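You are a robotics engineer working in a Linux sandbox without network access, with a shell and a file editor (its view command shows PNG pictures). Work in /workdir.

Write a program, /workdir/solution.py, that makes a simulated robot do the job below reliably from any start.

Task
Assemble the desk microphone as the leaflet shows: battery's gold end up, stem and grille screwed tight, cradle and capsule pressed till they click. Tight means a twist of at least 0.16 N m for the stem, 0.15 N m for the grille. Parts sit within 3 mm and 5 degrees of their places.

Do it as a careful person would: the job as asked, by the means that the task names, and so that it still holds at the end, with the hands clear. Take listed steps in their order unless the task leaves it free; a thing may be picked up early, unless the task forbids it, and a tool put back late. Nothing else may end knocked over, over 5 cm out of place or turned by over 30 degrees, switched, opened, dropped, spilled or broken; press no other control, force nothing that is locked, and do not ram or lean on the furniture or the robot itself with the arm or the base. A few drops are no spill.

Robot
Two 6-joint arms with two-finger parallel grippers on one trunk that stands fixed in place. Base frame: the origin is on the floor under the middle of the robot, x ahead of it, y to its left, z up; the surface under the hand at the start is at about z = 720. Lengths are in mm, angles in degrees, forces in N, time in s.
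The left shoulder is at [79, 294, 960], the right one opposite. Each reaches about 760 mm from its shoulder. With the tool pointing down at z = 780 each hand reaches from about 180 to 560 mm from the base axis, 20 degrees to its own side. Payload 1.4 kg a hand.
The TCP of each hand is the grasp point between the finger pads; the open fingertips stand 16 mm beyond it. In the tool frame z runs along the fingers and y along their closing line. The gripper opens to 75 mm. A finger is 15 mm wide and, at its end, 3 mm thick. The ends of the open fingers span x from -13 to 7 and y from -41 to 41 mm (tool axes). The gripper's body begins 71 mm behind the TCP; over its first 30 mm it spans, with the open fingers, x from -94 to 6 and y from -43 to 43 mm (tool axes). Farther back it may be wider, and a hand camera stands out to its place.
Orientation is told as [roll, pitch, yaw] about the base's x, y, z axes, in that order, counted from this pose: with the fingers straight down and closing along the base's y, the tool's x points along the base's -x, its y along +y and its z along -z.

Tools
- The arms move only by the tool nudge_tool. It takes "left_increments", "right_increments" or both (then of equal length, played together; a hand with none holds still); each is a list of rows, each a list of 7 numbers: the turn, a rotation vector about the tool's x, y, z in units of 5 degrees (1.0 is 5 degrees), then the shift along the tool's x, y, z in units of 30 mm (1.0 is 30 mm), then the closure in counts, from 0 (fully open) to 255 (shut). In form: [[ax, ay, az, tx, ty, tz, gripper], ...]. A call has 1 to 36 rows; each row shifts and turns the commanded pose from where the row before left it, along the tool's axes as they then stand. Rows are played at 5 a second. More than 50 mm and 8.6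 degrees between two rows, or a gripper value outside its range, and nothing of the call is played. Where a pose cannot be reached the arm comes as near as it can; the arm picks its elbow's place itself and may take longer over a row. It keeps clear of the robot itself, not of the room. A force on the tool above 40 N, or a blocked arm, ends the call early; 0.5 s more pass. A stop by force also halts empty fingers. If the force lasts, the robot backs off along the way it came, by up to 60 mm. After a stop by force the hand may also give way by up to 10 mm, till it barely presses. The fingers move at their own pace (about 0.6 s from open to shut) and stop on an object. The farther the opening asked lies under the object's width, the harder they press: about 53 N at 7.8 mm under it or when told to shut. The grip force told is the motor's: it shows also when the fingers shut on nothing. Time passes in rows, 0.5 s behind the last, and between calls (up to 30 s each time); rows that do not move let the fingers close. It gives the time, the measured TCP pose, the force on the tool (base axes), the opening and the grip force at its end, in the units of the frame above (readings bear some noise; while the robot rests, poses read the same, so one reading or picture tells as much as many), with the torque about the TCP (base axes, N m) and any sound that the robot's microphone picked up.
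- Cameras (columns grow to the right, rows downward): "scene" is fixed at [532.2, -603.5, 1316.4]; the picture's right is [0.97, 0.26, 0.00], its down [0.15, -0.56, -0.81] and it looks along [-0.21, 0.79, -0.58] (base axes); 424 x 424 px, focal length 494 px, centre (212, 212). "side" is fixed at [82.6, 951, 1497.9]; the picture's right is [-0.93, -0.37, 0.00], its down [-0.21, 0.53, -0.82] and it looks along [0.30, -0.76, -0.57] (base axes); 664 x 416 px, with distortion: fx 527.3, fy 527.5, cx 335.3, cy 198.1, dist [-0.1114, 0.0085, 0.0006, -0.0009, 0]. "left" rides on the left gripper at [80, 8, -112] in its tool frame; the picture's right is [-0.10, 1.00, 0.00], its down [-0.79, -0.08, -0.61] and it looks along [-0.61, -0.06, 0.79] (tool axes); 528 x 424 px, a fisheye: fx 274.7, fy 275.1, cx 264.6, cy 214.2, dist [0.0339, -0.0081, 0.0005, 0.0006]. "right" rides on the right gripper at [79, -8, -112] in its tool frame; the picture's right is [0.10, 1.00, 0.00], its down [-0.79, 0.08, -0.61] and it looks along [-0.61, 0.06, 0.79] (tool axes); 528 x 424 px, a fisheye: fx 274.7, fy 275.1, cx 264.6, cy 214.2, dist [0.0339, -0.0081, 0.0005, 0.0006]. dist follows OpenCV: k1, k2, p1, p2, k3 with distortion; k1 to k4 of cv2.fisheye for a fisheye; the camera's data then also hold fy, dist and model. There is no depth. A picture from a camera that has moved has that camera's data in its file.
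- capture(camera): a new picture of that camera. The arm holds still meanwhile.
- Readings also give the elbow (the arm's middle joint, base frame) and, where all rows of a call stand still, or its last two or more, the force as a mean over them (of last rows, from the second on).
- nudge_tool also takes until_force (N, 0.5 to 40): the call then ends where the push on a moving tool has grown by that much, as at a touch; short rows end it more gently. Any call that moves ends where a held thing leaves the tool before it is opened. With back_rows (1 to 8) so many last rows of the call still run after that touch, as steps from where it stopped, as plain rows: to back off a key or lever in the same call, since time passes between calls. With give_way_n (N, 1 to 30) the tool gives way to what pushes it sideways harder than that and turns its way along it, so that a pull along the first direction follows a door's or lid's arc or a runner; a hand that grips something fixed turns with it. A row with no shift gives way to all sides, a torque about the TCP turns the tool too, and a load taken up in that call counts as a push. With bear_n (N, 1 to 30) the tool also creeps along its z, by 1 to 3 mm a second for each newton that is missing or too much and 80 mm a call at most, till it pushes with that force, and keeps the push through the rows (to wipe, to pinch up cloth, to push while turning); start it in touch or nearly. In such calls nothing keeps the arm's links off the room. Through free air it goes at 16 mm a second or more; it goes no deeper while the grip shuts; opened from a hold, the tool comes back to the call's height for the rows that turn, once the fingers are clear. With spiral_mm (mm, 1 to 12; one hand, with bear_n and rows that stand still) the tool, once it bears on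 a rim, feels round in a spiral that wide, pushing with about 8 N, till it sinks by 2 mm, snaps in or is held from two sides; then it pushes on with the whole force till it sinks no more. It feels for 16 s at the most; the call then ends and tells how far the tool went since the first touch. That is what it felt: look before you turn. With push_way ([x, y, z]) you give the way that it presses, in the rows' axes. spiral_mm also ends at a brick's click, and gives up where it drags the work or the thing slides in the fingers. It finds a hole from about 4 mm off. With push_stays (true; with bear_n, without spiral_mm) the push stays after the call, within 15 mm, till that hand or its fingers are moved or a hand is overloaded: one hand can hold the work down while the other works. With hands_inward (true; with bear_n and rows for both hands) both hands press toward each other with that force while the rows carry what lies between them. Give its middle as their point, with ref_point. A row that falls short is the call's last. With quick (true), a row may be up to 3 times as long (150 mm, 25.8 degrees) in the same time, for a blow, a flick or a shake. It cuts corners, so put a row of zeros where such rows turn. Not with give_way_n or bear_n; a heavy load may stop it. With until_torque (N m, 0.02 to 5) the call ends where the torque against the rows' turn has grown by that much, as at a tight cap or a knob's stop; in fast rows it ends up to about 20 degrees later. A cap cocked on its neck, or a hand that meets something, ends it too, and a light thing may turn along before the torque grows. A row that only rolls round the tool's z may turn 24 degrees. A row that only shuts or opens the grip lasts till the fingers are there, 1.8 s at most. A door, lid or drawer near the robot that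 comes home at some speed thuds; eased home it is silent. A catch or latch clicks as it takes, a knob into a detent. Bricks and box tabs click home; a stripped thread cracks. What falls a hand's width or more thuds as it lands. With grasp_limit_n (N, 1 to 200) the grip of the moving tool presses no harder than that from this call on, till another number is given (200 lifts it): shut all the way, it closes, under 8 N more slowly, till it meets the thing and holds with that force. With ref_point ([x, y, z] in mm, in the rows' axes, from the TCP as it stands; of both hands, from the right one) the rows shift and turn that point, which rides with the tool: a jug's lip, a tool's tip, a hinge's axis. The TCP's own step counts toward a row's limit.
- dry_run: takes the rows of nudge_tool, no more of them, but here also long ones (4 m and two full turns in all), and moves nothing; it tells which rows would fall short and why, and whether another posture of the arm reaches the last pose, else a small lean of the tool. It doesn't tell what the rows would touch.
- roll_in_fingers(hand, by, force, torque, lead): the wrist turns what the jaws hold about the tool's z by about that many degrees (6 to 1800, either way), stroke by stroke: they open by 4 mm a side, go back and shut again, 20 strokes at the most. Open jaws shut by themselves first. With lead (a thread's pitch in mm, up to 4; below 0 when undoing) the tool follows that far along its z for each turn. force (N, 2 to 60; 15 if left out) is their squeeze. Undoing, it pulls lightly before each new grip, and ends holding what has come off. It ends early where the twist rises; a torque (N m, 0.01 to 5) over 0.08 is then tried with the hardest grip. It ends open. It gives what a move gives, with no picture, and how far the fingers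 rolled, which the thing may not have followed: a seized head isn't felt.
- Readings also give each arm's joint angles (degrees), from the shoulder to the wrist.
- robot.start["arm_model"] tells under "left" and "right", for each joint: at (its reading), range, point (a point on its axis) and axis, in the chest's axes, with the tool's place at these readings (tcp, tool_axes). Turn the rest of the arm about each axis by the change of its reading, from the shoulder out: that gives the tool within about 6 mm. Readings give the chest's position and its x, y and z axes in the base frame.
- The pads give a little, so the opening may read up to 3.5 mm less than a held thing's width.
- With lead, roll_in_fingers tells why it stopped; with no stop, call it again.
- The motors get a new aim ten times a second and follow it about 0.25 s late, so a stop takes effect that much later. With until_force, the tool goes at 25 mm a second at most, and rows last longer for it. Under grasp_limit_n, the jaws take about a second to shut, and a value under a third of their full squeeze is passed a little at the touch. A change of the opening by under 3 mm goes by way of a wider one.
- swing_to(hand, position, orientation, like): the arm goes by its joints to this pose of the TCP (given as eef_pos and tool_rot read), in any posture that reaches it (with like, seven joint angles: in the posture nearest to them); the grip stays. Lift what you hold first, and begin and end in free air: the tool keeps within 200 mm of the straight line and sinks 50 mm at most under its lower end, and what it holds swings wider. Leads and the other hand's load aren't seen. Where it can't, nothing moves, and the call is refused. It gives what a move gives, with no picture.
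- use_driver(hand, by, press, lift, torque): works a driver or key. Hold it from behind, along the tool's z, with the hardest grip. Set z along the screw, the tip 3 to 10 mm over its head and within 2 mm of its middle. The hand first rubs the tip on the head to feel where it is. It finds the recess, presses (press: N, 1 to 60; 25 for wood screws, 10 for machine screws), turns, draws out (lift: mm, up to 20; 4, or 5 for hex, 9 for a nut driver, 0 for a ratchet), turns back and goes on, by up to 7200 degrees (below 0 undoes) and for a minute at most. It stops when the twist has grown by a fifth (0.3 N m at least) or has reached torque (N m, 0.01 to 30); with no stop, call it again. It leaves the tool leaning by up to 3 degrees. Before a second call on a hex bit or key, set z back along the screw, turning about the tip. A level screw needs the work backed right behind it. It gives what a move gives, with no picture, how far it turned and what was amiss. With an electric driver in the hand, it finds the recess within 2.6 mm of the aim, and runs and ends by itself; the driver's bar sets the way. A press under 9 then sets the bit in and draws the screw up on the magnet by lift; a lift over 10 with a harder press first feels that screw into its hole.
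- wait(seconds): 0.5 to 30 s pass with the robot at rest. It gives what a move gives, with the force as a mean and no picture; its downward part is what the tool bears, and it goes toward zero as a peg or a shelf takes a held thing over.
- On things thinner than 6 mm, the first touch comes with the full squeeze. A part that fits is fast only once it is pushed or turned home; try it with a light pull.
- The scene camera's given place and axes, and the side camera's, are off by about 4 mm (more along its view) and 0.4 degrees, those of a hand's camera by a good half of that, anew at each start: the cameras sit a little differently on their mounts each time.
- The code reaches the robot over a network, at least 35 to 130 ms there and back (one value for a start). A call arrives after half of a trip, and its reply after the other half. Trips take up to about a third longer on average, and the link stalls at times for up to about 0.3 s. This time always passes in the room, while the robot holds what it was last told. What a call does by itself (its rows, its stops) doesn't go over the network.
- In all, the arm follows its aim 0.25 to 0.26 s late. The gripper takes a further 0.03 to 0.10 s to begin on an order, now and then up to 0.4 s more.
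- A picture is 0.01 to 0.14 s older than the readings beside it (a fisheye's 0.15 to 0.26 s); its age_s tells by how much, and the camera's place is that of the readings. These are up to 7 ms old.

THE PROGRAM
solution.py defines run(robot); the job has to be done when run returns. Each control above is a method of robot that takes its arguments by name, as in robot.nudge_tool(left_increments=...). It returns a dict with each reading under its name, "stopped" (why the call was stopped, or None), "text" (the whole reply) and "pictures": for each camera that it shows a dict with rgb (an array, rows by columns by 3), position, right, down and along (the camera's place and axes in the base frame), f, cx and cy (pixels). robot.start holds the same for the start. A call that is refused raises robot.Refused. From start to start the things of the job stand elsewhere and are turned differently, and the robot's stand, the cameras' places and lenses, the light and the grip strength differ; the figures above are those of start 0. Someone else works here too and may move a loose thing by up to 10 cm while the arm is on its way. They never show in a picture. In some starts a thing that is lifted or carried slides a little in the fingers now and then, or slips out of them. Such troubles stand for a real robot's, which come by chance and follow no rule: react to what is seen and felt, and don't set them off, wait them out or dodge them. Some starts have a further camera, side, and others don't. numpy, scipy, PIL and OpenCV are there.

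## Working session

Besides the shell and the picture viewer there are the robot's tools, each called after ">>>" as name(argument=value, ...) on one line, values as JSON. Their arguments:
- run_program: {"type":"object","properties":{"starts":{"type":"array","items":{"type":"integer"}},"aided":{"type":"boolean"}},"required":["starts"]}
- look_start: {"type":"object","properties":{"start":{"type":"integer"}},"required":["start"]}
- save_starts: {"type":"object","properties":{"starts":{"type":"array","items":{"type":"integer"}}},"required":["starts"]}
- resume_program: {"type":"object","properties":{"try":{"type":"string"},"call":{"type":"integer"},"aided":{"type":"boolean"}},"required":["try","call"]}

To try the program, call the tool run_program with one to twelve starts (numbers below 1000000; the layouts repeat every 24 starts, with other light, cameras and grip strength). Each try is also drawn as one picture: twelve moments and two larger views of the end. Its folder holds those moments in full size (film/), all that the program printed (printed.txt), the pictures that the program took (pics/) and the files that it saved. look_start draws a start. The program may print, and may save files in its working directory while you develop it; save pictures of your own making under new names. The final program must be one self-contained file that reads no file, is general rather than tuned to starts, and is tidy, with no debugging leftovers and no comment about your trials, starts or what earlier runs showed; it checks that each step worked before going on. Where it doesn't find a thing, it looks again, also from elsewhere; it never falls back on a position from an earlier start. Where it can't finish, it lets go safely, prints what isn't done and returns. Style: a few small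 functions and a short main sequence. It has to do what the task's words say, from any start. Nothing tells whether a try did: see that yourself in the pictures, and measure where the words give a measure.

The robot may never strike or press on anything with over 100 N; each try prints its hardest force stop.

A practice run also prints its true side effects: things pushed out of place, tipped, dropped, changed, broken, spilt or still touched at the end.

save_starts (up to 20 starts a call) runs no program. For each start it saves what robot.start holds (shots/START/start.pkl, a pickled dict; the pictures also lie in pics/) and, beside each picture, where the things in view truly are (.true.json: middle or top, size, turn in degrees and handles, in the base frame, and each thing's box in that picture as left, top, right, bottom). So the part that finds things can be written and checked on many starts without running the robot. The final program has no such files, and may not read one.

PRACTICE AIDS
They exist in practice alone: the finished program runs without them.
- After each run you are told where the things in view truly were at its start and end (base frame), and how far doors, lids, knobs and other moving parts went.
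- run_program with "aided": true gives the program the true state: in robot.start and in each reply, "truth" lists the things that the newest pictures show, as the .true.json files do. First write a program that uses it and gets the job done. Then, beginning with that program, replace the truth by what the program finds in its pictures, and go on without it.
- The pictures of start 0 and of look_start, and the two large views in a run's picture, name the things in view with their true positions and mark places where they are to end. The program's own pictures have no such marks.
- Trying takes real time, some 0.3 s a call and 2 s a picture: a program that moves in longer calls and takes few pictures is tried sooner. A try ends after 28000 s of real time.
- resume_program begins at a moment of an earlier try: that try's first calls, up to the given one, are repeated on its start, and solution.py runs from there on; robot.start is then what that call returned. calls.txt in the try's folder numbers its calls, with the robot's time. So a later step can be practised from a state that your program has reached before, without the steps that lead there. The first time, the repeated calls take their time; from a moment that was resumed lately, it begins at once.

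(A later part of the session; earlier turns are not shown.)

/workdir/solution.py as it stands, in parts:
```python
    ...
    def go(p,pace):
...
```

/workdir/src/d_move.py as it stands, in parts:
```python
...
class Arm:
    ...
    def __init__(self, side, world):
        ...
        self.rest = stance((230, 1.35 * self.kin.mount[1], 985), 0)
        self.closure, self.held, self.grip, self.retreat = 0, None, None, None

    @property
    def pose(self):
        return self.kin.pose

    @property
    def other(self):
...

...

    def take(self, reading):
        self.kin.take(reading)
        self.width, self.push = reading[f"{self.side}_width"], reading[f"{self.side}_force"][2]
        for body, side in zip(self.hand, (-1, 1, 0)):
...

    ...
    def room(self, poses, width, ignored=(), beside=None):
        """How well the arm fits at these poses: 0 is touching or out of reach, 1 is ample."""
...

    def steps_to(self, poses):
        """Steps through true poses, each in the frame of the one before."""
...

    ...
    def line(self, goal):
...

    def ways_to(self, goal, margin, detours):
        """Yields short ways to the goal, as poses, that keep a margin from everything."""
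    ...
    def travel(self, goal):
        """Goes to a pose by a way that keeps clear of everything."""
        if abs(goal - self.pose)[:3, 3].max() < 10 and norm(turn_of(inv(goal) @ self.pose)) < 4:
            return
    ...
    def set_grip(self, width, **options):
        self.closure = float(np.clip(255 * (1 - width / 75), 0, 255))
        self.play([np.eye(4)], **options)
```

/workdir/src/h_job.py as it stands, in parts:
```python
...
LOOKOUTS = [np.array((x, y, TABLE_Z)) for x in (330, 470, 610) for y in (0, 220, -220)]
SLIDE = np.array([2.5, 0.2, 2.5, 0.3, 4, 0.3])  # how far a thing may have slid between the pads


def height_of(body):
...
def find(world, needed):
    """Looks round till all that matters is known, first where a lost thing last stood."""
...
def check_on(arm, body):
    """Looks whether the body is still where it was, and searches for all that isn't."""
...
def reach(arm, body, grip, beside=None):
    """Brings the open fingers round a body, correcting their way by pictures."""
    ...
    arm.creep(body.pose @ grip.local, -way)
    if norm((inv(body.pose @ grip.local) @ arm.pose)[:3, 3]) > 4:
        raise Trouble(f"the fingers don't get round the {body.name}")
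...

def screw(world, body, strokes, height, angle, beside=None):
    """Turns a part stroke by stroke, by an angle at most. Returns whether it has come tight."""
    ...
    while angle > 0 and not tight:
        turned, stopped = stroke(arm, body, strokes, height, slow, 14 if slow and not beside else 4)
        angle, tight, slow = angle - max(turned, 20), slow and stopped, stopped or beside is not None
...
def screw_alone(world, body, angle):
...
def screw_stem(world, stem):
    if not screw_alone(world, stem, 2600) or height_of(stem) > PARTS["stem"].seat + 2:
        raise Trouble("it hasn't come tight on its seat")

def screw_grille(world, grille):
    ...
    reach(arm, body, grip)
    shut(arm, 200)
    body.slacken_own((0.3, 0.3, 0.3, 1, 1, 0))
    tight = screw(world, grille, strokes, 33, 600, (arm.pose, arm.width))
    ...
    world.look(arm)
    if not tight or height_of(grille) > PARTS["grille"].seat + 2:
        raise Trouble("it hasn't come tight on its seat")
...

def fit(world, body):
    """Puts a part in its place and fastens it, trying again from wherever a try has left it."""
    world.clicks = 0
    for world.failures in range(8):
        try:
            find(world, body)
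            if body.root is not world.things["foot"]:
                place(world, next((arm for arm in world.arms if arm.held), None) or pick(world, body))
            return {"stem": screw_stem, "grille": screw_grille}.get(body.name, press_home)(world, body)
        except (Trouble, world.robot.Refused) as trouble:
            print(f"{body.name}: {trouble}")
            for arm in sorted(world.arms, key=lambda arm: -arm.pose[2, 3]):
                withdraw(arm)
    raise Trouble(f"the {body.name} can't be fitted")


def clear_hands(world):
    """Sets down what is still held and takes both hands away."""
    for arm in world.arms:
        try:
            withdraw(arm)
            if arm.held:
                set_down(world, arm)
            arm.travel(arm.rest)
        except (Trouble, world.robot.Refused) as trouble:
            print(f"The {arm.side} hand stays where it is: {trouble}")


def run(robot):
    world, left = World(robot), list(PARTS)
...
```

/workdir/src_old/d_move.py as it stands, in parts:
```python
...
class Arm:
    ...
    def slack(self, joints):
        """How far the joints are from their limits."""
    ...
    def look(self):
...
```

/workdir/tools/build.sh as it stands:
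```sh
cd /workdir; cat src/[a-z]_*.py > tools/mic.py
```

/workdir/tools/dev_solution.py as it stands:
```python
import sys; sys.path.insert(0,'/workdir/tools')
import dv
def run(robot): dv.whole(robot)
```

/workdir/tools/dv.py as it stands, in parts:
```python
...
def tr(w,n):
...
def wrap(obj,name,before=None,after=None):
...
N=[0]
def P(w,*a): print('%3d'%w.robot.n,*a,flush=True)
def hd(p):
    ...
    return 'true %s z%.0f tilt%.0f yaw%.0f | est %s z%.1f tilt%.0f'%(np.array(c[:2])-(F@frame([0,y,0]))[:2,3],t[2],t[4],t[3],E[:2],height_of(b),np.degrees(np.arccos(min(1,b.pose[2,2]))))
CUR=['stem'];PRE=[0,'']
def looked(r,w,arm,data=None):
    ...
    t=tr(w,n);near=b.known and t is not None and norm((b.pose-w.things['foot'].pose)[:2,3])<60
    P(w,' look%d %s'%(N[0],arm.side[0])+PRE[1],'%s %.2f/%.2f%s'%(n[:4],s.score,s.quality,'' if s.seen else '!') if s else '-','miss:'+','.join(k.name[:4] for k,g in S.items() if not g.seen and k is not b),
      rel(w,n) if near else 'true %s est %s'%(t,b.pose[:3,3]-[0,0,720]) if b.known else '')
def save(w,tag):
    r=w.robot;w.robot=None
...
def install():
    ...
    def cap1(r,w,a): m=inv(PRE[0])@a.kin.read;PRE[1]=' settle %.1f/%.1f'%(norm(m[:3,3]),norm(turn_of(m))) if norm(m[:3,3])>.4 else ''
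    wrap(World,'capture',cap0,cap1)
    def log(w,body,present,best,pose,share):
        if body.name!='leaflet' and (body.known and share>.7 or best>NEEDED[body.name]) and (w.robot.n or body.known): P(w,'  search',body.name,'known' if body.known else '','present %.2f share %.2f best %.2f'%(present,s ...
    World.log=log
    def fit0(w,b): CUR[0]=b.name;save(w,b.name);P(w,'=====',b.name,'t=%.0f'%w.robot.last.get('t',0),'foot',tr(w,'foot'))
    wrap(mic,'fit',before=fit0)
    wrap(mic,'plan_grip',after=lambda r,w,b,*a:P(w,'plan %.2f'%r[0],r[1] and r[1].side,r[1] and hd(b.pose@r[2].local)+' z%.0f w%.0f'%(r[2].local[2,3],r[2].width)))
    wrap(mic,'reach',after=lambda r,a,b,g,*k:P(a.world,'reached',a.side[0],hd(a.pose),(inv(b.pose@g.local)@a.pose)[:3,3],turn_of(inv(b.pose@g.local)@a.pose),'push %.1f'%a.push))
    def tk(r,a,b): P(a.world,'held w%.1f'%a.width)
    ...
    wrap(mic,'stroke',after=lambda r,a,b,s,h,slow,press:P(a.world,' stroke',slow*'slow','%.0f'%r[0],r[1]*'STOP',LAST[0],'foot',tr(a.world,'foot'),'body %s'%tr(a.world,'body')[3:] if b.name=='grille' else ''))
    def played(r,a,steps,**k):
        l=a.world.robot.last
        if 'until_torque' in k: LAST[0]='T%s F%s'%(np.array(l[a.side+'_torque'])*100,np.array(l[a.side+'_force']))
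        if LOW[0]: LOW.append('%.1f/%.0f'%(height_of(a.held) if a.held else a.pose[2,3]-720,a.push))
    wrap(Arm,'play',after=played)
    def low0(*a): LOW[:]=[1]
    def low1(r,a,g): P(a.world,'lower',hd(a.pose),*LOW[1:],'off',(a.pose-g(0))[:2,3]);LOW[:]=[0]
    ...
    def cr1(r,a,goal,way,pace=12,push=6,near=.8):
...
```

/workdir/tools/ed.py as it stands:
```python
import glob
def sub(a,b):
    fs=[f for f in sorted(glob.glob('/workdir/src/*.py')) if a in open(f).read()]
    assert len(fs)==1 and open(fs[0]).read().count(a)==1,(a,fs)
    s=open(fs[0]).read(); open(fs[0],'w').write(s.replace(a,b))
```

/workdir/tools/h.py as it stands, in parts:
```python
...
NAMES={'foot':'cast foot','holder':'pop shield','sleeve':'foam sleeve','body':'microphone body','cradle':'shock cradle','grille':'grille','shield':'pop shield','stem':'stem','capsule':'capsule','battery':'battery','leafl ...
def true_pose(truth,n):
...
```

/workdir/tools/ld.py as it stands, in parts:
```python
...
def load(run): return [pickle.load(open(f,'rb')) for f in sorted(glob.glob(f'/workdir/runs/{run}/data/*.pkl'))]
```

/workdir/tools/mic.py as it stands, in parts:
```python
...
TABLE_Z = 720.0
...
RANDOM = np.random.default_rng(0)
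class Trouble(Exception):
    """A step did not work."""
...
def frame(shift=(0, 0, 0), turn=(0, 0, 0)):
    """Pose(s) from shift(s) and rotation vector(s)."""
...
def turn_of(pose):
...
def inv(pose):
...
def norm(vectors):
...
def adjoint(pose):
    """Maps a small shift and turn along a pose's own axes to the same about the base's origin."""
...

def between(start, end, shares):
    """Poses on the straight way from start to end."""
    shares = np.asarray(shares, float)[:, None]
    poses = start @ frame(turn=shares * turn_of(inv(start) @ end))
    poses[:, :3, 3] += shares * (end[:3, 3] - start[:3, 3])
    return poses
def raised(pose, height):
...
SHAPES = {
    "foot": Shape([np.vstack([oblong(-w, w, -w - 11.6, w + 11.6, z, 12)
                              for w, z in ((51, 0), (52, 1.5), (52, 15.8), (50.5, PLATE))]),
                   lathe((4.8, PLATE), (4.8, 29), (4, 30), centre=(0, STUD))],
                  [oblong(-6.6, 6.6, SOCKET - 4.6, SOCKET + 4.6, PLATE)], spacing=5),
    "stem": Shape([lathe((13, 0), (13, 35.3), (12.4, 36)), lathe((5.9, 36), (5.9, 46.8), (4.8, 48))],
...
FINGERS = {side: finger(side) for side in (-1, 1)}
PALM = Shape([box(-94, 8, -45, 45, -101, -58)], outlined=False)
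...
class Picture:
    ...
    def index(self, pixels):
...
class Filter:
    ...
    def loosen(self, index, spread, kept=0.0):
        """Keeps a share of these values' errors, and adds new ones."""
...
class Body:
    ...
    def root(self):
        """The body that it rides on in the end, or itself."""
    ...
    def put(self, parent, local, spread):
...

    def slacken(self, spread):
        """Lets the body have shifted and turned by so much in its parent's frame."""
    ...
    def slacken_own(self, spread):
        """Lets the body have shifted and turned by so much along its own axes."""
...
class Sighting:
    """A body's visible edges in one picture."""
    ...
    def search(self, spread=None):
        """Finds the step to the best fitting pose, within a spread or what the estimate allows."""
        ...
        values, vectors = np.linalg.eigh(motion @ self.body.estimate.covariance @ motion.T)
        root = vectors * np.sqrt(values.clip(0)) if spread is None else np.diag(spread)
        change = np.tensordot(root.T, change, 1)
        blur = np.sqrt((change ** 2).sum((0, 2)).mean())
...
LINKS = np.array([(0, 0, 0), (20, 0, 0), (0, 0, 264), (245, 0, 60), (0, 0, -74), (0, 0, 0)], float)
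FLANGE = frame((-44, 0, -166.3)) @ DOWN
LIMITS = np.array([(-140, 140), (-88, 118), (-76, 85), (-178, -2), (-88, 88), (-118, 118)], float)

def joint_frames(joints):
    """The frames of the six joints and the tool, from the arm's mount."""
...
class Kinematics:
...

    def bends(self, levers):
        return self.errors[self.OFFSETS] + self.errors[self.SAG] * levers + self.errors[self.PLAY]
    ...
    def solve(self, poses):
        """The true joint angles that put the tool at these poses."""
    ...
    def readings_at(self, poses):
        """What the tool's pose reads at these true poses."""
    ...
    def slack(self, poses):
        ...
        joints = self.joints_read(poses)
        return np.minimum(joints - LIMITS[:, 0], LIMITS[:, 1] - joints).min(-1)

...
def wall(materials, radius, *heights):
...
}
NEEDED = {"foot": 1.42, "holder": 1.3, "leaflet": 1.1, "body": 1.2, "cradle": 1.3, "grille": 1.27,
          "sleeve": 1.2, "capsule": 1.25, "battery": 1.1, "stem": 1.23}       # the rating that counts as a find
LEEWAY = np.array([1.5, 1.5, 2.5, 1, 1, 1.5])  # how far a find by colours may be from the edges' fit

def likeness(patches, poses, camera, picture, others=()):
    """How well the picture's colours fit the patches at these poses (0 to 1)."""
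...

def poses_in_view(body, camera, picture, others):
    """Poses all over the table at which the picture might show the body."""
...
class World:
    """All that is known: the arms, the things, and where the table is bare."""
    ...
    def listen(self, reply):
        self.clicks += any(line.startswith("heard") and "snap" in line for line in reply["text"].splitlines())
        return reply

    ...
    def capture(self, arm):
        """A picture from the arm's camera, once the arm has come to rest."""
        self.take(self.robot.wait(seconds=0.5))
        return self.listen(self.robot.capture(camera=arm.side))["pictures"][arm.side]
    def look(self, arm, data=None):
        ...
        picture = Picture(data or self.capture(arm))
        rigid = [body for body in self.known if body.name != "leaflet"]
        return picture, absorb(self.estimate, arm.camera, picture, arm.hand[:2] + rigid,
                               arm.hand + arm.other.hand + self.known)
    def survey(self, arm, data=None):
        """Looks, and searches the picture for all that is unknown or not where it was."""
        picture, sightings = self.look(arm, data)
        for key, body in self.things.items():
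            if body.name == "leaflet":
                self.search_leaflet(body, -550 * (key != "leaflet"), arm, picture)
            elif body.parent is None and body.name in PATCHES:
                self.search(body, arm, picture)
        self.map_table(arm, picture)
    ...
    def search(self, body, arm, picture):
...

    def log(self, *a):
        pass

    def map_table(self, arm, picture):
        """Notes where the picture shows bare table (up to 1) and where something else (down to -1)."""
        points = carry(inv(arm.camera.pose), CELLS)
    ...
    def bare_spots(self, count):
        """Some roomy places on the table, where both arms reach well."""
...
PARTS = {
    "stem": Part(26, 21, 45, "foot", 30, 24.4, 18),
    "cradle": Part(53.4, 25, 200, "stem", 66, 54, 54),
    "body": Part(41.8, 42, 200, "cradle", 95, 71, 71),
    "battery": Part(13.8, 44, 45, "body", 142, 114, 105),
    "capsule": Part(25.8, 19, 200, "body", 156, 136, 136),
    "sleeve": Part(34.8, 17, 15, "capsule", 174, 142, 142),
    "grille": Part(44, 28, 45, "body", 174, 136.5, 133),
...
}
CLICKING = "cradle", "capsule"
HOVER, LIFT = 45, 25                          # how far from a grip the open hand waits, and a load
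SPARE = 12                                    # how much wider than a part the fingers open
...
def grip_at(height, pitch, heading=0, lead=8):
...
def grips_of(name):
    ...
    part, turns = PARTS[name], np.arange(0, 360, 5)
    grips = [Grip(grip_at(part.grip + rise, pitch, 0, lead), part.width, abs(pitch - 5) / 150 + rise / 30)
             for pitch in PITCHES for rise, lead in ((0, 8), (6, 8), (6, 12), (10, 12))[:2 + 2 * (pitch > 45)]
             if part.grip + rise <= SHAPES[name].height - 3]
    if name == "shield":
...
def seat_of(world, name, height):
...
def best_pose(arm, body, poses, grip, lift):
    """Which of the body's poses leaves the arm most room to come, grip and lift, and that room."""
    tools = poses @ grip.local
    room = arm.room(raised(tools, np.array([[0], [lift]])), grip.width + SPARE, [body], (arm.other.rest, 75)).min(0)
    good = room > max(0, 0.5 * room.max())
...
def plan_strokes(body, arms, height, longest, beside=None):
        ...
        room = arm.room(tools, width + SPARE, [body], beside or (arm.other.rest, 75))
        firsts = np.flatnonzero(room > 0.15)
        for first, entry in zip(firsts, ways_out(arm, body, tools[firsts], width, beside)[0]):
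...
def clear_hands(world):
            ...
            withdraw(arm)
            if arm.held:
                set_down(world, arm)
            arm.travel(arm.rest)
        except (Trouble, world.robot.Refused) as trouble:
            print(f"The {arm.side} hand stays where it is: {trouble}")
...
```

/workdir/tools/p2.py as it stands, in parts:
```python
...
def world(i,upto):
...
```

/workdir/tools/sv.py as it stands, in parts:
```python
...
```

```bash
cd /workdir; cp -r src src_old5; cat > /tmp/e1.py <<'E'
from ed import sub
import re
def between_marks(f,a,b,new):
    s=open(f).read();i=s.index(a);j=s.index(b,i) if b else len(s);open(f,'w').write(s[:i]+new+s[j:])
# geometry
sub('''def between(start, end, shares):
    """Poses on the straight way from start to end."""
    shares = np.asarray(shares, float)[:, None]
    poses = start @ frame(turn=shares * turn_of(inv(start) @ end))
''','''def apart(one, other):
    """The distance and the angle between two poses."""
    way = inv(one) @ other
    return np.array([norm(way[..., :3, 3]).max(), norm(turn_of(way)).max()])


def straight(start, end, shift, turn):
    """Poses on the straight way from start to end, at most such a shift and turn apart."""
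    shares = np.linspace(0, 1, int(max(apart(start, end) / (shift, turn))) + 2)[1:, None]
    poses = start @ frame(turn=shares * turn_of(inv(start) @ end))
''')
# kinematics
sub('(-88, 118), (-76, 85),','(-88, 118), (-56, 85),')
sub('''FLANGE = frame''','''STRAIGHT = -76.2                              # the elbow's angle near which the readings are far off
FLANGE = frame''')
sub('''        return np.minimum(joints - LIMITS[:, 0], LIMITS[:, 1] - joints).min(-1)''','''        return np.minimum((joints - LIMITS[:, 0]) / (1, 1, 2, 1, 1, 1), LIMITS[:, 1] - joints).min(-1)''')
sub('''    def bends(self, levers):''','''    def doubt(self):
        self.estimate.loosen(self.index[self.PLAY], 6 * self.PLAY_SPREAD, 1)

    def bends(self, levers):''')
# arm
sub('''        self.closure, self.held, self.grip, self.retreat = 0, None, None, None
''','''        self.aim, self.closure = self.kin.read, 0           # what the motors were last told
        self.held, self.grip, self.retreat = None, None, None
''')
sub('''    @property
    def gripping(self):
        return -5 < self.width - self.grip.width < 2.5

''','''    @property
    def lag(self):
        return (self.aim - self.kin.read)[:3, 3]

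''')
sub('''        self.width, self.push = reading[f"{self.side}_width"], reading[f"{self.side}_force"][2]''','''        self.width, self.force = reading[f"{self.side}_width"], np.array(reading[f"{self.side}_force"])''')
between_marks('src/d_move.py','    def steps_to(self, poses):','    def ways_to(','''    def rows(self, aims):
        steps = inv([self.aim, *aims[:-1]]) @ aims
        rows = [[*turn_of(step) / 5, *step[:3, 3] / 30, self.closure] for step in steps]
        return {f"{self.side}_increments": np.array(rows).tolist()}

    def allowed(self, poses):
        """Whether the robot's own check lets the arm through these poses."""
        aims = self.kin.readings_at(poses[::-(len(poses) // 36 + 1)][::-1])
        return "every row is in reach" in self.world.robot.dry_run(**self.rows(aims))["text"]

    def play(self, aims, shift=45, turn=8, **options):
        """Goes through poses as they read. Returns whether a stop on torque ended that."""
        aims = np.vstack([straight(*ends, shift, turn) for ends in itertools.pairwise([self.aim, *aims])])
        for first in range(0, len(aims), 36):
            reply = self.world.robot.nudge_tool(**self.rows(aims[first:first + 36]), **options)
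            self.world.take(reply)
            self.aim = self.kin.read if reply["stopped"] else aims[:first + 36][-1]
            if reply["stopped"] and "until_torque" not in options:
                raise Trouble(reply["stopped"])
            if reply["stopped"]:
                return "torque grew" in reply["stopped"]
        return False

    def aims_for(self, poses):
        if self.kin.slack(poses).min() < min(self.kin.slack(self.pose), 0) - 2.5:
            raise Trouble(f"the {self.side} arm can't reach that far")
        return self.kin.readings_at(poses)

    def follow(self, poses, *pace):
        """Goes through true poses in free air."""
        self.play(self.aims_for(poses), *pace)
        if (apart(self.aim, self.kin.read) > (14, 5)).any():
            self.aim = self.kin.read
            raise Trouble(f"the {self.side} arm has fallen short")

    def creep(self, goal, way, pace=12, push=6, near=0.8, done=lambda: False):
        """Nears the goal along a way, mending its course step by step, till it is there or is
        held back with so many newtons."""
        for _ in range(40):
            target = self.aims_for(goal)
            left, resistance = (goal - self.pose)[:3, 3] @ way, min(-self.force @ way, self.lag @ way)
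            if left < near or resistance > push or self.lag @ way > 5 + 2.5 * push or done():
                break
            step = min(np.clip(0.45 * left, 3, pace), max(left, 1.5)) + np.clip(0.4 * resistance - 1, 0, 4)
            drift = 0.8 * (self.lag - self.lag @ way * way)
            ahead = (self.aim - target)[:3, 3] @ way + step
            self.play([frame(ahead * way + drift.clip(-3, 3)) @ target], 12, 4)

    def relax(self):
        """Stops pushing."""
        if norm(self.lag) > 4:
            self.play([self.kin.read], 10, 4)

    def leg(self, start, end, pace):
        """Poses on the joints' straight way from start to end, setting off and arriving gently."""
        start, end = self.kin.solve(start), self.kin.solve(end)
        poses = joint_frames(np.linspace(start, end, 6))[:, 6]
        stretch = abs(np.log(max(start[2] - STRAIGHT, 10) / max(end[2] - STRAIGHT, 10)))
        count = int(max(*7.9 * apart(poses[:-1], poses[1:]) * (1, 6) / pace, 18 * stretch)) + 2
        shares = np.sin(np.arange(1, count + 1) * np.pi / 2 / count) ** 2
        return self.kin.base @ joint_frames(start + np.outer(shares, end - start))[:, 6]

''')
sub('''        if abs(goal - self.pose)[:3, 3].max() < 10 and norm(turn_of(inv(goal) @ self.pose)) < 4:''','''        if (apart(self.pose, goal) < (10, 4)).all():''')
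sub('''        self.play([np.eye(4)], **options)''','''        self.play([self.aim], **options)''')
# world
sub('''        self.clicks += any(line.startswith("heard") and "snap" in line for line in reply["text"].splitlines())
''','''        """Counts the catches that have clicked in and not come out again."""
        sounds = " ".join(line for line in reply["text"].splitlines() if line.startswith("heard"))
        self.clicks = max(self.clicks + ("snap" in sounds) - ("pop" in sounds), 0)
''')
sub('''self.robot.wait(seconds=0.5))''','''self.robot.wait(seconds=0.5 if arm.kin.joints[2] > STRAIGHT + 45 else 2))''')
sub('''        rigid = [body for body in self.known if body.name != "leaflet"]
''','''        if arm.held:
            follow_slide(arm, picture)
        rigid = [body for body in self.known if body.name != "leaflet"]
''')
sub('''        picture, sightings = self.look(arm, data)
''','''        picture, sightings = self.look(arm, data)
        seen = [body.seen for body in sightings if body.root.parent is None]
        if len(seen) > 2 and np.mean(seen) < 0.35:
            arm.kin.doubt()
            picture, sightings = self.look(arm)
''')
# slides
sub('''        root = vectors * np.sqrt(values.clip(0)) if spread is None else np.diag(spread)
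''','''        root = vectors * np.sqrt(values.clip(0)) if spread is None else spread
''')
sub('LEEWAY = np.array([1.5, 1.5, 2.5, 1, 1, 1.5])  #','LEEWAY = np.diag([1.5, 1.5, 2.5, 1, 1, 1.5])  #')
sub('''def poses_in_view(''','''def slid_fit(arm, picture, local, widths):
    """The best pose of the held part near one between the pads, and how well it fits (0 to 2)."""
    body, kept = arm.held, arm.held.local
    for width in widths:
        body.local = local
        sighting = Sighting(body, arm.camera, picture, [body, *arm.hand])
        if len(sighting.points) >= 14:
            sighting.search(adjoint(inv(local)) * (width, 0.3, width, 0.3, 1.3 * width, 0.3))
            local = local @ frame(*np.split(sighting.step, 2))
    body.local = kept
    colours = likeness(HELD_PATCHES[body.name], arm.pose @ local, arm.camera, picture, arm.hand)
    return sighting.score + colours, local


def follow_slide(arm, picture):
    """Searches for the held part wherever it may have slid, and takes a clearly better fit."""
    body, down = arm.held, -arm.pose[2, :3] * (1, 0, 1)
    present = slid_fit(arm, picture, body.local, [0.7])[0]
    slides = [frame(depth * down, turn * Y) for depth in (0, 10, 20) for turn in (-15, 0, 15)]
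    best, local = max((slid_fit(arm, picture, slide @ body.local, (3.5, 1)) for slide in slides), key=lambda fit: fit[0])
    arm.world.log_slide(arm, present, best, local)
    if best > present + 0.12:
        body.put(arm.kin, local, np.full(6, 0.3))
        body.slacken(2 * SLIDE)
    body.slacken(SLIDE)


def poses_in_view(''')
sub('''NEEDED = {''','''HELD_PATCHES = {name: patches[:1] + patches[2:] if name in ("cradle", "grille", "stem") else patches[:2]
                for name, patches in PATCHES.items()}
HELD_PATCHES["shield"] = [wall("black dark", 3.5, *range(35, 115, 15)), wall("black dark", 5, 8, 18, 26)]
SLIDE = np.array([0.5, 0.1, 0.5, 0.1, 0.6, 0.1])  # how far a thing may slide between the pads unnoticed
NEEDED = {''')
sub('''    def log(self, *a):
        pass
''','''    def log(self, *a):
        pass

    log_slide = log
''')
# planning
sub('Part(13.8, 44, 45, "body", 142, 114, 105)','Part(13.8, 44, 45, "body", 135, 114, 105)')
sub('Part(34.8, 17, 15,','Part(34.8, 17, 30,')
sub('''CLICKING = "cradle", "capsule"
''','''CLICKS = dict(zip(PARTS, (0, 1, 1, 1, 2, 2, 2, 2)))  # how many catches have clicked with each part on
''')
sub('''        firsts = np.flatnonzero(room > 0.15)''','''        room[arm.kin.slack(tools) < 5] = 0
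        firsts = np.flatnonzero(room > 0.15)''')
E
tools/py /tmp/e1.py; grep -n "between(" src/*.py
```

```text
src/h_job.py:92:        arm.line(between(arm.pose, goal, [0.25])[0])
```

```bash
cd /workdir; cat > /tmp/e2.py <<'E'
from ed import sub
def between_marks(f,a,b,new):
    s=open(f).read();i=s.index(a);j=s.index(b,i) if b else len(s);open(f,'w').write(s[:i]+new+s[j:])
sub('''    @property
    def lag(self):
        return (self.aim - self.kin.read)[:3, 3]
''','''    def shift_to(self, pose, start):
        """The shift of the TCP, or of the underside of what is held, between two poses of the tool."""
        return ((pose - start) @ (self.held.local if self.held else np.eye(4)))[:3, 3]
''')
between_marks('src/d_move.py','    def creep(','    def leg(','''    def creep(self, goal, way, pace=12, push=6, near=0.8, done=lambda: False):
        """Nears the goal along a way, mending its course step by step, till it is there or is
        held back with so many newtons."""
        mendings = 3
        for _ in range(40):
            miss, lag = self.shift_to(goal, self.pose), self.shift_to(self.aim, self.kin.read)
            left, resistance = miss @ way, min(-self.force @ way, lag @ way)
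            mendings -= left < near
            there = left < near and (norm(miss - left * way) < near or mendings < 0)
            if there or resistance > push or lag @ way > 5 + 2.5 * push or done():
                break
            step = min(np.clip(0.45 * left, 3, pace) + np.clip(0.4 * resistance - 1, 0, 4), max(left, 1.5))
            target, drift = self.aims_for(goal), 0.8 * (lag - lag @ way * way)
            ahead = self.shift_to(self.aim, target) @ way + step * (left >= near)
            self.play([frame(ahead * way + drift.clip(-3, 3)) @ target], 12, 4)

    def relax(self):
        """Stops pushing."""
        if apart(self.aim, self.kin.read)[0] > 4:
            self.play([self.kin.read], 10, 4)

''')
sub('''            if reply["stopped"] and "until_torque" not in options:
                raise Trouble(reply["stopped"])
            if reply["stopped"]:
                return "torque grew" in reply["stopped"]
''','''            if reply["stopped"] and "torque grew" not in reply["stopped"]:
                raise Trouble(reply["stopped"])
            if reply["stopped"]:
                return True
''')
sub('''part.width, abs(pitch - 5) / 150 + rise / 30)
             for pitch in PITCHES for rise, lead in ((0, 8), (6, 8), (6, 12), (10, 12))[:2 + 2 * (pitch > 45)]
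''','''part.width, abs(pitch - 5) / 150 + rise / 30 + (lead - 8) / 20)
             for pitch in PITCHES for rise, lead in ((0, 8), (6, 8), (0, 12), (6, 12), (10, 12))[:3 + 2 * (pitch > 45)]
''')
sub('''    def slacken(self, spread):''','''    def lose(self):
        """Takes the body to be somewhere on the table, most likely under where it was."""
        self.put(None, frame((*self.pose[:2, 3], TABLE_Z)), np.zeros(6))
        self.known = False

    def slacken(self, spread):''')
sub('''SLIDE = np.array([2.5, 0.2, 2.5, 0.3, 4, 0.3])  # how far a thing may have slid between the pads
''','')
between_marks('src/h_job.py','    if norm((inv(body.pose @ grip.local) @ arm.pose)[:3, 3]) > 4:','def screw(','''    if apart(body.pose @ grip.local, arm.pose)[0] > 5:
        raise Trouble(f"the fingers don't get round the {body.name}")


def shut(arm, body, squeeze):
    arm.set_grip(0, grasp_limit_n=squeeze)
    if arm.width < arm.grip.width / 2 and not body.seen:
        body.lose()
    if not -5 < arm.width - arm.grip.width < 2.5:
        raise Trouble(f"the fingers haven't got hold of the {body.name}")


def take_hold(arm, body):
    """Grips the body, which then rides between the pads."""
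    shut(arm, body, PARTS[body.name].squeeze)
    miss = inv(arm.pose) @ body.pose @ arm.grip.local
    body.put(arm.kin, frame(miss[:3, 3] * (1, 0, 1), turn_of(miss) * Y) @ inv(arm.grip.local), np.zeros(6))
    body.slacken((0.8, 0.3, 0.6, 0.5, 0.5, 0.5))
    arm.held = body


def let_go(arm, parent, pose, spread):
    """Opens the fingers, leaving what they held at this pose on its parent."""
    arm.relax()
    way = ways_out(arm, arm.held, arm.pose[None], arm.grip.width)[1][0]
    arm.held.put(parent, inv(parent.pose) @ pose if parent else pose, spread)
    arm.held, arm.retreat = None, frame(HOVER * way) @ arm.pose
    withdraw(arm)
    arm.world.look(arm)


def withdraw(arm):
    """Takes the hand back to where it last waited; a load that has slipped out counts as lost."""
    if arm.held and arm.width < arm.grip.width / 2:
        arm.held.lose()
        arm.held = None
    if arm.retreat is not None:
        goal, arm.retreat = arm.retreat, None
        arm.relax()
        if not arm.held:
            arm.set_grip(arm.grip.width + SPARE)
        arm.follow(goal[None], 7, 5)


def pick(world, body):
    """Lifts a part with a grip that also suits its place. Returns the arm."""
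    part = PARTS[body.name]
    _, arm, grip = plan_grip(world, body, seat_of(world, body.name, part.rest)[None], part.entry - part.rest + LIFT)
    if arm is None:
        raise Trouble(f"there is no room to take the {body.name} to its place")
    arm.other.travel(arm.other.rest)
    reach(arm, body, grip)
    take_hold(arm, body)
    arm.retreat = raised(arm.pose, LIFT)
    withdraw(arm)
    if arm.width < grip.width / 2:
        raise Trouble("it has slipped out")
    world.look(arm)
    return arm


def is_home(body, height, clicks):
    """Whether a part is down at a height, with all catches up to it clicked in."""
    return height_of(body) < height and clicks >= CLICKS[body.name]


def align(arm, mate, seat, entry):
    """Carries the held part to right over the height where it meets a mate; seat(height) is its pose there."""
    body, local = arm.held, arm.held.local
    arm.other.travel(arm.other.rest)
    arm.travel(seat(entry + LIFT) @ inv(local))
    check_on(arm, mate)
    for above in (14, 6, 6, 6):
        if (apart(inv(local), inv(body.local)) > 4).any():
            raise Trouble("it has slid in the fingers")
        arm.retreat = seat(entry + LIFT) @ inv(body.local)
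        arm.creep(seat(entry + above) @ inv(body.local), -Z, near=above / 8)
        arm.world.look(arm)
        if above < 10 and norm((seat(0) - body.pose)[:2, 3]) < 1.2:
            break


def lower(arm, seat, entry, rest):
    """Lowers the held part, and pushes it harder once it has entered its mate."""
    body = arm.held
    goal = seat(rest - 5 * (body.name != "battery" or rest == 0)) @ inv(body.local)
    arm.creep(goal, -Z, pace=4)
    if height_of(body) < entry - 3:
        arm.creep(goal, -Z, pace=4, push=16, done=lambda: is_home(body, rest + 1, arm.world.clicks))
    if height_of(body) > rest + max(0.6 * (entry - rest), 3.5):
        raise Trouble("it doesn't go in")


def place(world, arm):
    """Carries the held part over its place, lowers it onto its mate and lets go."""
    body, foot = arm.held, world.things["foot"]
    part, turns = PARTS[body.name], grips_of(body.name)[1]
    mate, grip = world.things[part.mate], arm.grip._replace(local=inv(body.local))
    turn, room = best_pose(arm, body, seat_of(world, body.name, part.rest) @ turns, grip, part.entry - part.rest + LIFT)
    if room <= 0 or body.tries > 2:
        set_down(world, arm)
        raise Trouble("it needs another grip")
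    aside = frame(RANDOM.normal(0, 0.4 * body.tries, 3) * (1, 1, 0))
    body.slacken(2 * body.tries * SLIDE)

    def seat(height):
        return aside @ seat_of(world, body.name, height) @ turns[turn]

    align(arm, mate, seat, part.entry)
    body.tries += 1
    foot.slacken_own((1, 1, 0, 0, 0, 1))
    lower(arm, seat, part.entry, part.rest)
    drop = max(height_of(body) - part.rest, 0) / 2 + (part.rest - part.seat) * (body.name == "battery")
    let_go(arm, mate, inv(aside) @ seat(max(height_of(body), part.rest) - drop), (0.3, 0.3, 1.5 + drop / 2, 0.5, 0.5, 0))


def set_down(world, arm):
    """Stands the held part on a bare spot, or the shield back in its holder."""
    body = arm.held
    holder, entry, rest = (world.things["holder"], 16.2, 4) if body.name == "shield" else (None, 0, 0)
    spots = holder.pose[None] if holder else frame(world.bare_spots(6))
    poses = (spots[:, None] @ grips_of(body.name)[1]).reshape(-1, 4, 4)
    index, room = best_pose(arm, body, raised(poses, rest), arm.grip._replace(local=inv(body.local)), entry + LIFT)
    if room <= 0:
        raise Trouble(f"there is no room to set the {body.name} down")

    def seat(height):
        return raised((holder.pose @ inv(spots[0]) if holder else np.eye(4)) @ poses[index], height)

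    align(arm, holder or body, seat, entry)
    lower(arm, seat, entry, rest)
    body.tries = 0
    let_go(arm, holder, seat(rest), (0.5, 0.5, 0.3, 2.5, 2.5, 3) if holder else 2 * body.freedom)


# ------------------------------------------------------------------------------ fastening

def press_home(world, body):
    """Presses a part that isn't yet down on its seat, or under which a catch hasn't clicked."""
    part = PARTS[body.name]
    if not (body.seen and is_home(body, part.seat + 2.5, world.clicks)):
        _, arm, grip = plan_grip(world, body)
        if arm is None:
            raise Trouble("there is no room to press it")
        arm.other.travel(arm.other.rest)
        reach(arm, body, grip)
        shut(arm, body, part.squeeze)
        arm.creep(raised(body.pose, part.seat - 8 - height_of(body)) @ grip.local, -Z, pace=4, push=20)
        body.slacken_own((0.3, 0.3, abs(height_of(body) - part.seat) + 1, 0.5, 0.5, 0))
        withdraw(arm)
        world.look(arm)
        if not is_home(body, part.seat + 3, world.clicks):
            raise Trouble("it isn't home")


def stroke(arm, body, strokes, height, slow, depth):
    """Grips, bears down by aiming so much lower, turns clockwise and opens. Returns the angle
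    turned and whether the twist stopped it."""
    def tools(first, last, pace, level):
        headings = np.linspace(first, last, int(abs(last - first) / pace) + 2)
        return frame((*body.pose[:2, 3], level)) @ grip_at(0, strokes.pitch, headings)

    shut(arm, body, 200 if slow else 30)
    start, last = arm.pose, max(strokes.last, strokes.first - 50) if slow else strokes.last
    aims = arm.aims_for(tools(strokes.first, last, 1.5 if slow else 6.5, (start @ frame(8 * Z))[2, 3] - depth))
    arm.play(aims[:1], 6)
    stopped = arm.play(aims[1:], until_torque=0.35 if slow else 0.2)
    turned = -turn_of(arm.pose @ inv(start))[2]
    arm.relax()
    arm.set_grip(arm.grip.width + SPARE)
    body.root.slacken_own((0.7, 0.7, 0, 0, 0, 1))
    body.slacken_own((0.1, 0.1, 0.7, 0.2, 0.2, 0))
    arm.follow(tools(strokes.first - max(turned, 8), strokes.first, 7.5, body.pose[2, 3] + height)[1:])
    return turned, stopped


''')
sub('slow, 14 if slow and not beside else 4)','slow, 28 if slow and not beside else 11)')
sub('''    shut(arm, 200)
''','''    shut(arm, body, 200)
''')
sub('''    if not screw_alone(world, stem, 2600) or height_of(stem) > PARTS["stem"].seat + 2:
        raise Trouble("it hasn't come tight on its seat")''','''    if not screw_alone(world, stem, 2600) or height_of(stem) > PARTS["stem"].seat + 2.5:
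        raise Trouble("it hasn't come tight on its seat")''')
sub('height_of(grille) > PARTS["grille"].seat + 2:','height_of(grille) > PARTS["grille"].seat + 2.5:')
between_marks('src/h_job.py','def fit(','def run(','''def fit(world, body):
    """Puts a part in its place and fastens it, trying again from wherever a try has left it."""
    for world.failures in range(12):
        try:
            for arm in sorted(world.arms, key=lambda arm: -arm.pose[2, 3]):
                withdraw(arm)
            find(world, body)
            if body.root is not world.things["foot"]:
                place(world, next((arm for arm in world.arms if arm.held), None) or pick(world, body))
            return {"stem": screw_stem, "grille": screw_grille}.get(body.name, press_home)(world, body)
        except (Trouble, world.robot.Refused) as trouble:
            print(f"{body.name}: {trouble}")
    raise Trouble(f"the {body.name} can't be fitted")


def clear_hands(world):
    """Sets down what is still held and takes both hands away."""
    for arm in sorted(world.arms, key=lambda arm: -arm.pose[2, 3]) * 3:
        try:
            withdraw(arm)
            if arm.held:
                set_down(world, arm)
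            arm.travel(arm.rest)
        except (Trouble, world.robot.Refused) as trouble:
            print(f"{arm.side} hand: {trouble}")


''')
sub('''    tools = poses @ grip.local
    room = arm.room(raised(''','''    if not len(poses):
        return 0, 0
    tools = poses @ grip.local
    room = arm.room(raised(''')
E
tools/py /tmp/e2.py; sh tools/build.sh
cat > /tmp/e3.py <<'E'
s=open('/workdir/tools/dv.py').read()
s=s.replace("""def save(w,tag):""","""    K.append((N[0],arm.side,arm.kin.read,arm.pose,arm.camera.pose,arm.camera.local,arm.held and arm.held.name,w.robot.last.get('t'),{k:(b.pose,true_pose(w.robot.truth,k)) for k,b in w.things.items() if b.known and b.seen and b.parent is None and NAMES[k] in w.robot.truth}))
    pickle.dump((K,[a.kin.mount for a in w.arms]),open('K.pkl','wb'))
    # things that moved by themselves
    for k,b in w.things.items():
        t=tr(w,k)
        if t is not None and k!='holder':
            if k in OLD and b.root.parent is None and b.root is not w.things['foot'] or k=='foot' and k in OLD:
                if norm((t-OLD[k])[:2])>4 or abs(t[4]-OLD[k][4])>8: P(w,'MOVED',k,OLD[k],t)
            OLD[k]=t
K=[];OLD={}
def save(w,tag):""")
s=s.replace("""    wrap(World,'capture',cap0,cap1)
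""","""    def cap2(r,w,a): cap1(r,w,a);snap('L%03d.pkl'%(N[0]+1),(w,a.side,r,w.robot.truth))
    wrap(World,'capture',cap0,cap2)
    def log_slide(w,arm,present,best,local):
        m=inv(arm.held.local);d=local@m;SL[0]=' slide %.2f/%.2f %s%s'%(present,best,np.r_[d[[0,2],3],turn_of(d)[1]].round(),' TAKEN'*bool(best>present+.12))
    World.log_slide=log_slide
""")
s=s.replace("P(w,' look%d %s'%(N[0],arm.side[0])+PRE[1],","P(w,' look%d %s'%(N[0],arm.side[0])+PRE[1]+(SL[0] if arm.held else ''),").replace("PRE=[0,'']","PRE=[0,''];SL=['']")
s=s.replace("'push %.1f'%a.push","'push %.1f'%a.force[2]").replace("a.pose[2,3]-720,a.push))","a.pose[2,3]-720,a.force[2]))")
s=s.replace("def played(r,a,steps,**k):","def played(r,a,*steps,**k):")
i=s.index("    def low0");j=s.index("LAST=[")
s=s[:i]+"""    def cr1(r,a,goal,way,pace=12,push=6,near=.8,done=None):
        m=a.shift_to(goal,a.pose)
        if pace==4: P(a.world,'press',hd(a.pose),*LOW[1:],'off',m[:2],'lag',a.shift_to(a.aim,a.kin.read))
        elif m@way>near or near<1 and norm(m)>2.5: P(a.world,'creep short',m,'q',a.kin.joints,*LOW[1:],'F',a.force)
        LOW[:]=[0]
    def cr0(*a,**k): LOW[:]=[1]
    wrap(Arm,'creep',cr0,cr1)
"""+s[j:]
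s=s.replace("""    P(w,'=====',b.name""","""    P(w,'=====',b.name""")
open('/workdir/tools/dv.py','w').write(s)
open('/workdir/tools/h.py','a').write('''
class _P(pickle.Pickler):
    def persistent_id(s,o):
        if isinstance(o,Shape): return [k for k,v in ALLSH.items() if v is o][0]
        if isinstance(o,Rec): return 'robot'
class _U(pickle.Unpickler):
    def persistent_load(s,k): return ALLSH.get(k)
ALLSH={**SHAPES,'f-':FINGERS[-1],'f+':FINGERS[1],'palm':PALM}
def snap(f,o):
    try: _P(open(f,'wb'),protocol=4).dump(o)
    except IndexError: pass
def unsnap(run,k):
    "world, arm, picture data, truth before look k"
    w,side,data,T=_U(open('/workdir/runs/%s/L%03d.pkl'%(run,k),'rb')).load();return w,w.arms[side=='right'],data,T
''')
E
tools/py /tmp/e3.py; cat tools/p1.py; cat tools/p3.py; grep -n "wrap(mic" tools/dv.py | cut -c1-150
```

```text
import sys; sys.path.insert(0,'/workdir/tools')
from sv import *
from multiprocessing import Pool
C=pickle.load(open('view/c7.pkl','rb'))
def desc(w,b,arm,grip):
    if arm is None: return 'NONE'
    p=b.pose@grip.local; z=p[:3,2]; return '%s%.0f'%(arm.side[0].upper(),np.degrees(np.arccos(-z[2].clip(-1,1)))*np.sign(-p[2,0]))+('w' if grip.width==60 else '')
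def job(i):
    st,D,T=loadsv(files()[i]);w=World(Fake(st));init(w,T);P=w.things
    if not P['next leaflet'].known: P['next leaflet'].put(None,P['holder'].pose@frame([-419,169,0]),[0]*6)
    w.bare=C[i][1].copy();w.bare[w.clearance(CELLS+25*Z)<14]=0;w.from_clutter=CELL*distance_transform_edt(cv2.blur(w.bare,(2,2))>-.5)
    s='%2d'%i;t0=time.time()
    for n,part in PARTS.items():
        b=P[n];room,arm,grip=plan_grip(w,b,seat_of(w,n,part.rest)[None],part.entry-part.rest+LIFT)
        s+='|%s %.2f %s'%(n[:3],room,desc(w,b,arm,grip))
        b.put(P[part.mate],inv(P[part.mate].pose)@seat_of(w,n,part.seat),[0]*6)
        if n in('stem','grille'):
            r=plan_strokes(b,w.arms,part.grip+2,170);s+=' S[%s%d %d %.1f]'%(r[1].side[0] if r[1] else '-',r[2],r[3]-r[4],r[0])
        if n=='grille':
            h=plan_steadying(w,P['body'],b)
            if h[0]: r=h[3];z=(P['body'].pose@h[2].local)[:3,2];s+=' H[%s h%d %.1f; p%d %d..%d]'%(h[1].side[0],np.degrees(np.arctan2(z[1],z[0])).round(),h[0],r[2],r[3],r[4])
            else: s+=' H[NONE]'
    return s+' %.0fs'%(time.time()-t0)
if __name__=='__main__':
    for r in Pool(2).imap(job,list(map(int,sys.argv[1:])) or range(24)): print(r,flush=True)
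import sys; sys.path.insert(0,'/workdir/tools')
from p2 import *
for arg in sys.argv[1:]:
    i,n=arg.split(':');w=world(int(i),n);b=w.things[n];part=PARTS[n]
    print(arg,'at',b.pose[:2,3],'leaflet frame',(inv(w.things['leaflet'].pose)@b.pose)[:2,3],{k:(t.pose-b.pose)[:2,3] for k,t in w.things.items() if t is not b and norm((t.pose-b.pose)[:2,3])<140 and t.parent is None})
    for rise,lead,side in((0,8,0),(6,8,0),(10,8,0),(6,12,0),(10,12,0),(6,12,5),(6,12,-5)):
      R=[]
      for arm in w.arms:
        for pitch in np.arange(-45,66,3):
                hs=np.arange(0,360,4.);tool=b.pose@grip_at(part.grip+rise,pitch,hs,lead)@frame(side*X)
                r=arm.room(tool,part.width+11,[b],(arm.other.rest,75))
                r[arm.kin.slack(tool)<0]=-9;k=r.argmax();R.append((r[k],arm,pitch,rise,hs[k],tool[k]))
      for arm in w.arms:
        r,arm,p,rise,h,t=max((x for x in R if x[1] is arm),key=lambda x:x[0])
        if r>-1: print('   %.2f %s p%d +%d lead%d x%d h%.0f'%(r,arm.side,p,rise,lead,side,np.degrees(np.arctan2(-t[0,1],t[1,1]))),why(w,arm,t,part.width+11,b),'| back %.2f up %.2f'%tuple(arm.room(np.array([t@frame(-45*Z),raised(t,45)]),part.width+11,[b],(arm.other.rest,75))))
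61:    wrap(mic,'fit',before=fit0)
62:    wrap(mic,'plan_grip',after=lambda r,w,b,*a:P(w,'plan %.2f'%r[0],r[1] and r[1].side,r[1] and hd(b.pose@r[2].local)+' z%.0f w%.0f'%(r[2].local[2,
63:    wrap(mic,'reach',after=lambda r,a,b,g,*k:P(a.world,'reached',a.side[0],hd(a.pose),(inv(b.pose@g.local)@a.pose)[:3,3],turn_of(inv(b.pose@g.local
65:    wrap(mic,'take_hold',after=tk)
67:    wrap(mic,'screw',before=scr)
68:    wrap(mic,'stroke',after=lambda r,a,b,s,h,slow,press:P(a.world,' stroke',slow*'slow','%.0f'%r[0],r[1]*'STOP',LAST[0],'foot',tr(a.world,'foot'),'
```

```bash
cd /workdir; sh tools/build.sh; tools/py -c "import dv; print('ok')"; timeout 550 tools/py tools/p1.py 2>&1 | cut -c1-260
```

```text
ok
 0|ste 0.89 R22 S[l0 170 3.6]|cra 0.97 L0|bod 0.83 L22|bat 0.51 L54|cap 0.91 R12|sle 0.89 R22|gri 0.88 R22 S[l0 170 3.6] H[r h-10 0.8; p0 10..-30]|shi 0.84 L22 13s
 1|ste 0.86 L22 S[l30 65 1.4]|cra 0.83 L22|bod 0.82 L32|bat 0.82 L32|cap 0.75 L32|sle 0.00 NONE|gri 0.65 R51 S[l30 90 1.6] H[r h90 0.3; p40 -65..-85]|shi 0.82 L32 6s
 2|ste 0.26 L46 S[r30 120 1.9]|cra 0.82 L32|bod 0.82 R32|bat 0.69 L51|cap 0.79 R32|sle 0.78 R32|gri 0.77 R40 S[l30 80 1.5] H[r h100 0.4; p40 -60..-90]|shi 0.72 L26w 9s
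 3|ste 0.82 L32 S[l0 170 3.6]|cra 0.97 L0|bod 0.92 L0|bat 0.88 R22|cap 0.86 R22|sle 0.67 L-12|gri 0.97 L0 S[l0 170 3.6] H[r h100 0.5; p40 -60..-100]|shi 0.97 L0 9s
 4|ste 0.93 R0 S[l0 170 3.6]|cra 0.97 L0|bod 0.97 R0|bat 0.89 R12|cap 0.95 R0|sle 0.94 R12|gri 0.95 R12 S[r0 170 3.6] H[l h0 0.6; p0 20..-25]|shi 0.90 L12 11s
 5|ste 0.97 L0 S[r10 170 3.2]|cra 0.78 L-25|bod 0.97 R0|bat 0.97 R0|cap 0.58 L-25|sle 0.95 R12|gri 0.73 R-35 S[l0 170 3.6] H[l h-70 0.5; p40 130..90]|shi 0.97 L0 8s
 6|ste 0.91 L0 S[l10 145 2.9]|cra 0.89 L0|bod 0.78 R32|bat 0.80 L32|cap 0.85 L22|sle 0.34 L-35|gri 0.82 L32 S[l20 100 2.1] H[r h100 0.4; p40 -55..-100]|shi 0.66 L35w 10s
 7|ste 0.97 L0 S[r0 170 3.5]|cra 0.97 L0|bod 0.97 R0|bat 0.89 R0|cap 0.83 R-12|sle 0.95 R0|gri 0.95 R12 S[r0 170 3.6] H[l h20 0.8; p0 40..0]|shi 0.73 R46 10s
 8|ste 0.91 L0 S[l10 115 2.6]|cra 0.92 L0|bod 0.82 L32|bat 0.87 L22|cap 0.24 L54|sle 0.58 R46|gri 0.72 R46 S[l20 115 2.2] H[r h90 0.4; p40 -70..-100]|shi 0.89 L22 8s
 9|ste 0.82 L32 S[r0 105 2.8]|cra 0.91 R12|bod 0.97 R0|bat 0.48 L-42|cap 0.93 R12|sle 0.92 R12|gri 0.90 R12 S[r10 170 3.1] H[r h100 0.5; p40 -55..-100]|shi 0.77 L40 7s
10|ste 0.84 L22 S[l30 110 1.8]|cra 0.82 L32|bod 0.77 L40|bat 0.80 L32|cap 0.78 L32|sle 0.74 L40|gri 0.72 R46 S[l30 80 1.5] H[r h100 0.3; p40 -55..-85]|shi 0.67 L32w 8s
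11|ste 0.92 L0 S[r10 170 3.1]|cra 0.64 R46|bod 0.89 R22|bat 0.85 L22|cap 0.79 R32|sle 0.82 R32|gri 0.82 R32 S[l20 100 2.1] H[r h90 0.5; p40 -70..-110]|shi 0.72 L26w 7s
12|ste 0.95 L12 S[l10 85 2.2]|cra 0.83 L22|bod 0.81 L32|bat 0.89 L22|cap 0.86 L22|sle 0.89 L22|gri 0.82 L32 S[l20 160 2.6] H[r h100 0.5; p40 -60..-100]|shi 0.83 L22 6s
13|ste 0.91 R0 S[r0 170 3.6]|cra 0.63 L51|bod 0.97 R0|bat 0.74 L40|cap 0.96 R0|sle 0.81 R-12|gri 0.86 R0 S[r0 170 3.6] H[l h0 0.8; p0 20..-20]|shi 0.77 L40 10s
14|ste 0.71 R-25 S[l0 50 1.9]|cra 0.97 L0|bod 0.84 R-12|bat 0.97 R0|cap 0.87 R12|sle 0.89 R0|gri 0.89 L-12 S[l0 170 3.6] H[l h-90 0.5; p40 110..70]|shi 0.96 L0 6s
15|ste 0.76 L40 S[l20 115 2.2]|cra 0.88 L22|bod 0.77 R40|bat 0.82 L32|cap 0.79 L32|sle 0.82 L32|gri 0.82 L32 S[l30 110 1.8] H[r h100 0.4; p40 -55..-90]|shi 0.74 L22w 7s
16|ste 0.97 R0 S[r0 170 3.6]|cra 0.84 R22|bod 0.85 R22|bat 0.72 L46|cap 0.74 R40|sle 0.97 R0|gri 0.93 R0 S[r0 170 3.6] H[l h0 0.8; p0 20..-20]|shi 0.64 R57 9s
17|ste 0.69 L40 S[l20 65 1.6]|cra 0.81 L32|bod 0.82 L32|bat 0.80 L32|cap 0.68 L46|sle 0.78 L32|gri 0.75 L40 S[l30 80 1.5] H[r h90 0.3; p40 -65..-80]|shi 0.61 L35w 7s
18|ste 0.33 L54 S[r10 170 3.1]|cra 0.90 L0|bod 0.97 R0|bat 0.89 R0|cap 0.93 R12|sle 0.89 R22|gri 0.89 R22 S[r10 170 3.1] H[r h100 0.4; p40 -55..-100]|shi 0.91 L12 12s
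19|ste 0.95 R12 S[r10 170 3.1]|cra 0.96 R0|bod 0.93 R0|bat 0.76 L40|cap 0.86 R22|sle 0.89 R22|gri 0.89 R22 S[r20 165 2.6] H[l h20 0.3; p10 25..10]|shi 0.77 L40 6s
20|ste 0.80 L22 S[l0 145 3.3]|cra 0.97 L0|bod 0.82 L32|bat 0.94 L0|cap 0.74 R40|sle 0.87 L22|gri 0.73 L46 S[l0 170 3.6] H[r h-10 0.9; p0 10..-30]|shi 0.74 L22w 9s
21|ste 0.97 R0 S[r0 170 3.6]|cra 0.87 L22|bod 0.84 R22|bat 0.89 R22|cap 0.89 R0|sle 0.93 R0|gri 0.95 R12 S[r0 170 3.6] H[l h20 0.6; p0 45..0]|shi 0.85 L22 8s
22|ste 0.97 R0 S[r10 170 3.1]|cra 0.97 R0|bod 0.97 R0|bat 0.16 R46|cap 0.93 R12|sle 0.92 R12|gri 0.90 R12 S[r10 170 3.1] H[r h90 0.3; p50 -55..-80]|shi 0.72 R26w 6s
23|ste 0.97 R0 S[r10 170 3.2]|cra 0.97 L0|bod 0.95 L12|bat 0.95 R12|cap 0.76 R32|sle 0.95 L12|gri 0.95 R12 S[l0 170 3.6] H[r h-10 0.7; p0 10..-30]|shi 0.88 L22 10s
```

```bash
cd /workdir; cp tools/dev_solution.py solution.py
```

```text
(no output)
```

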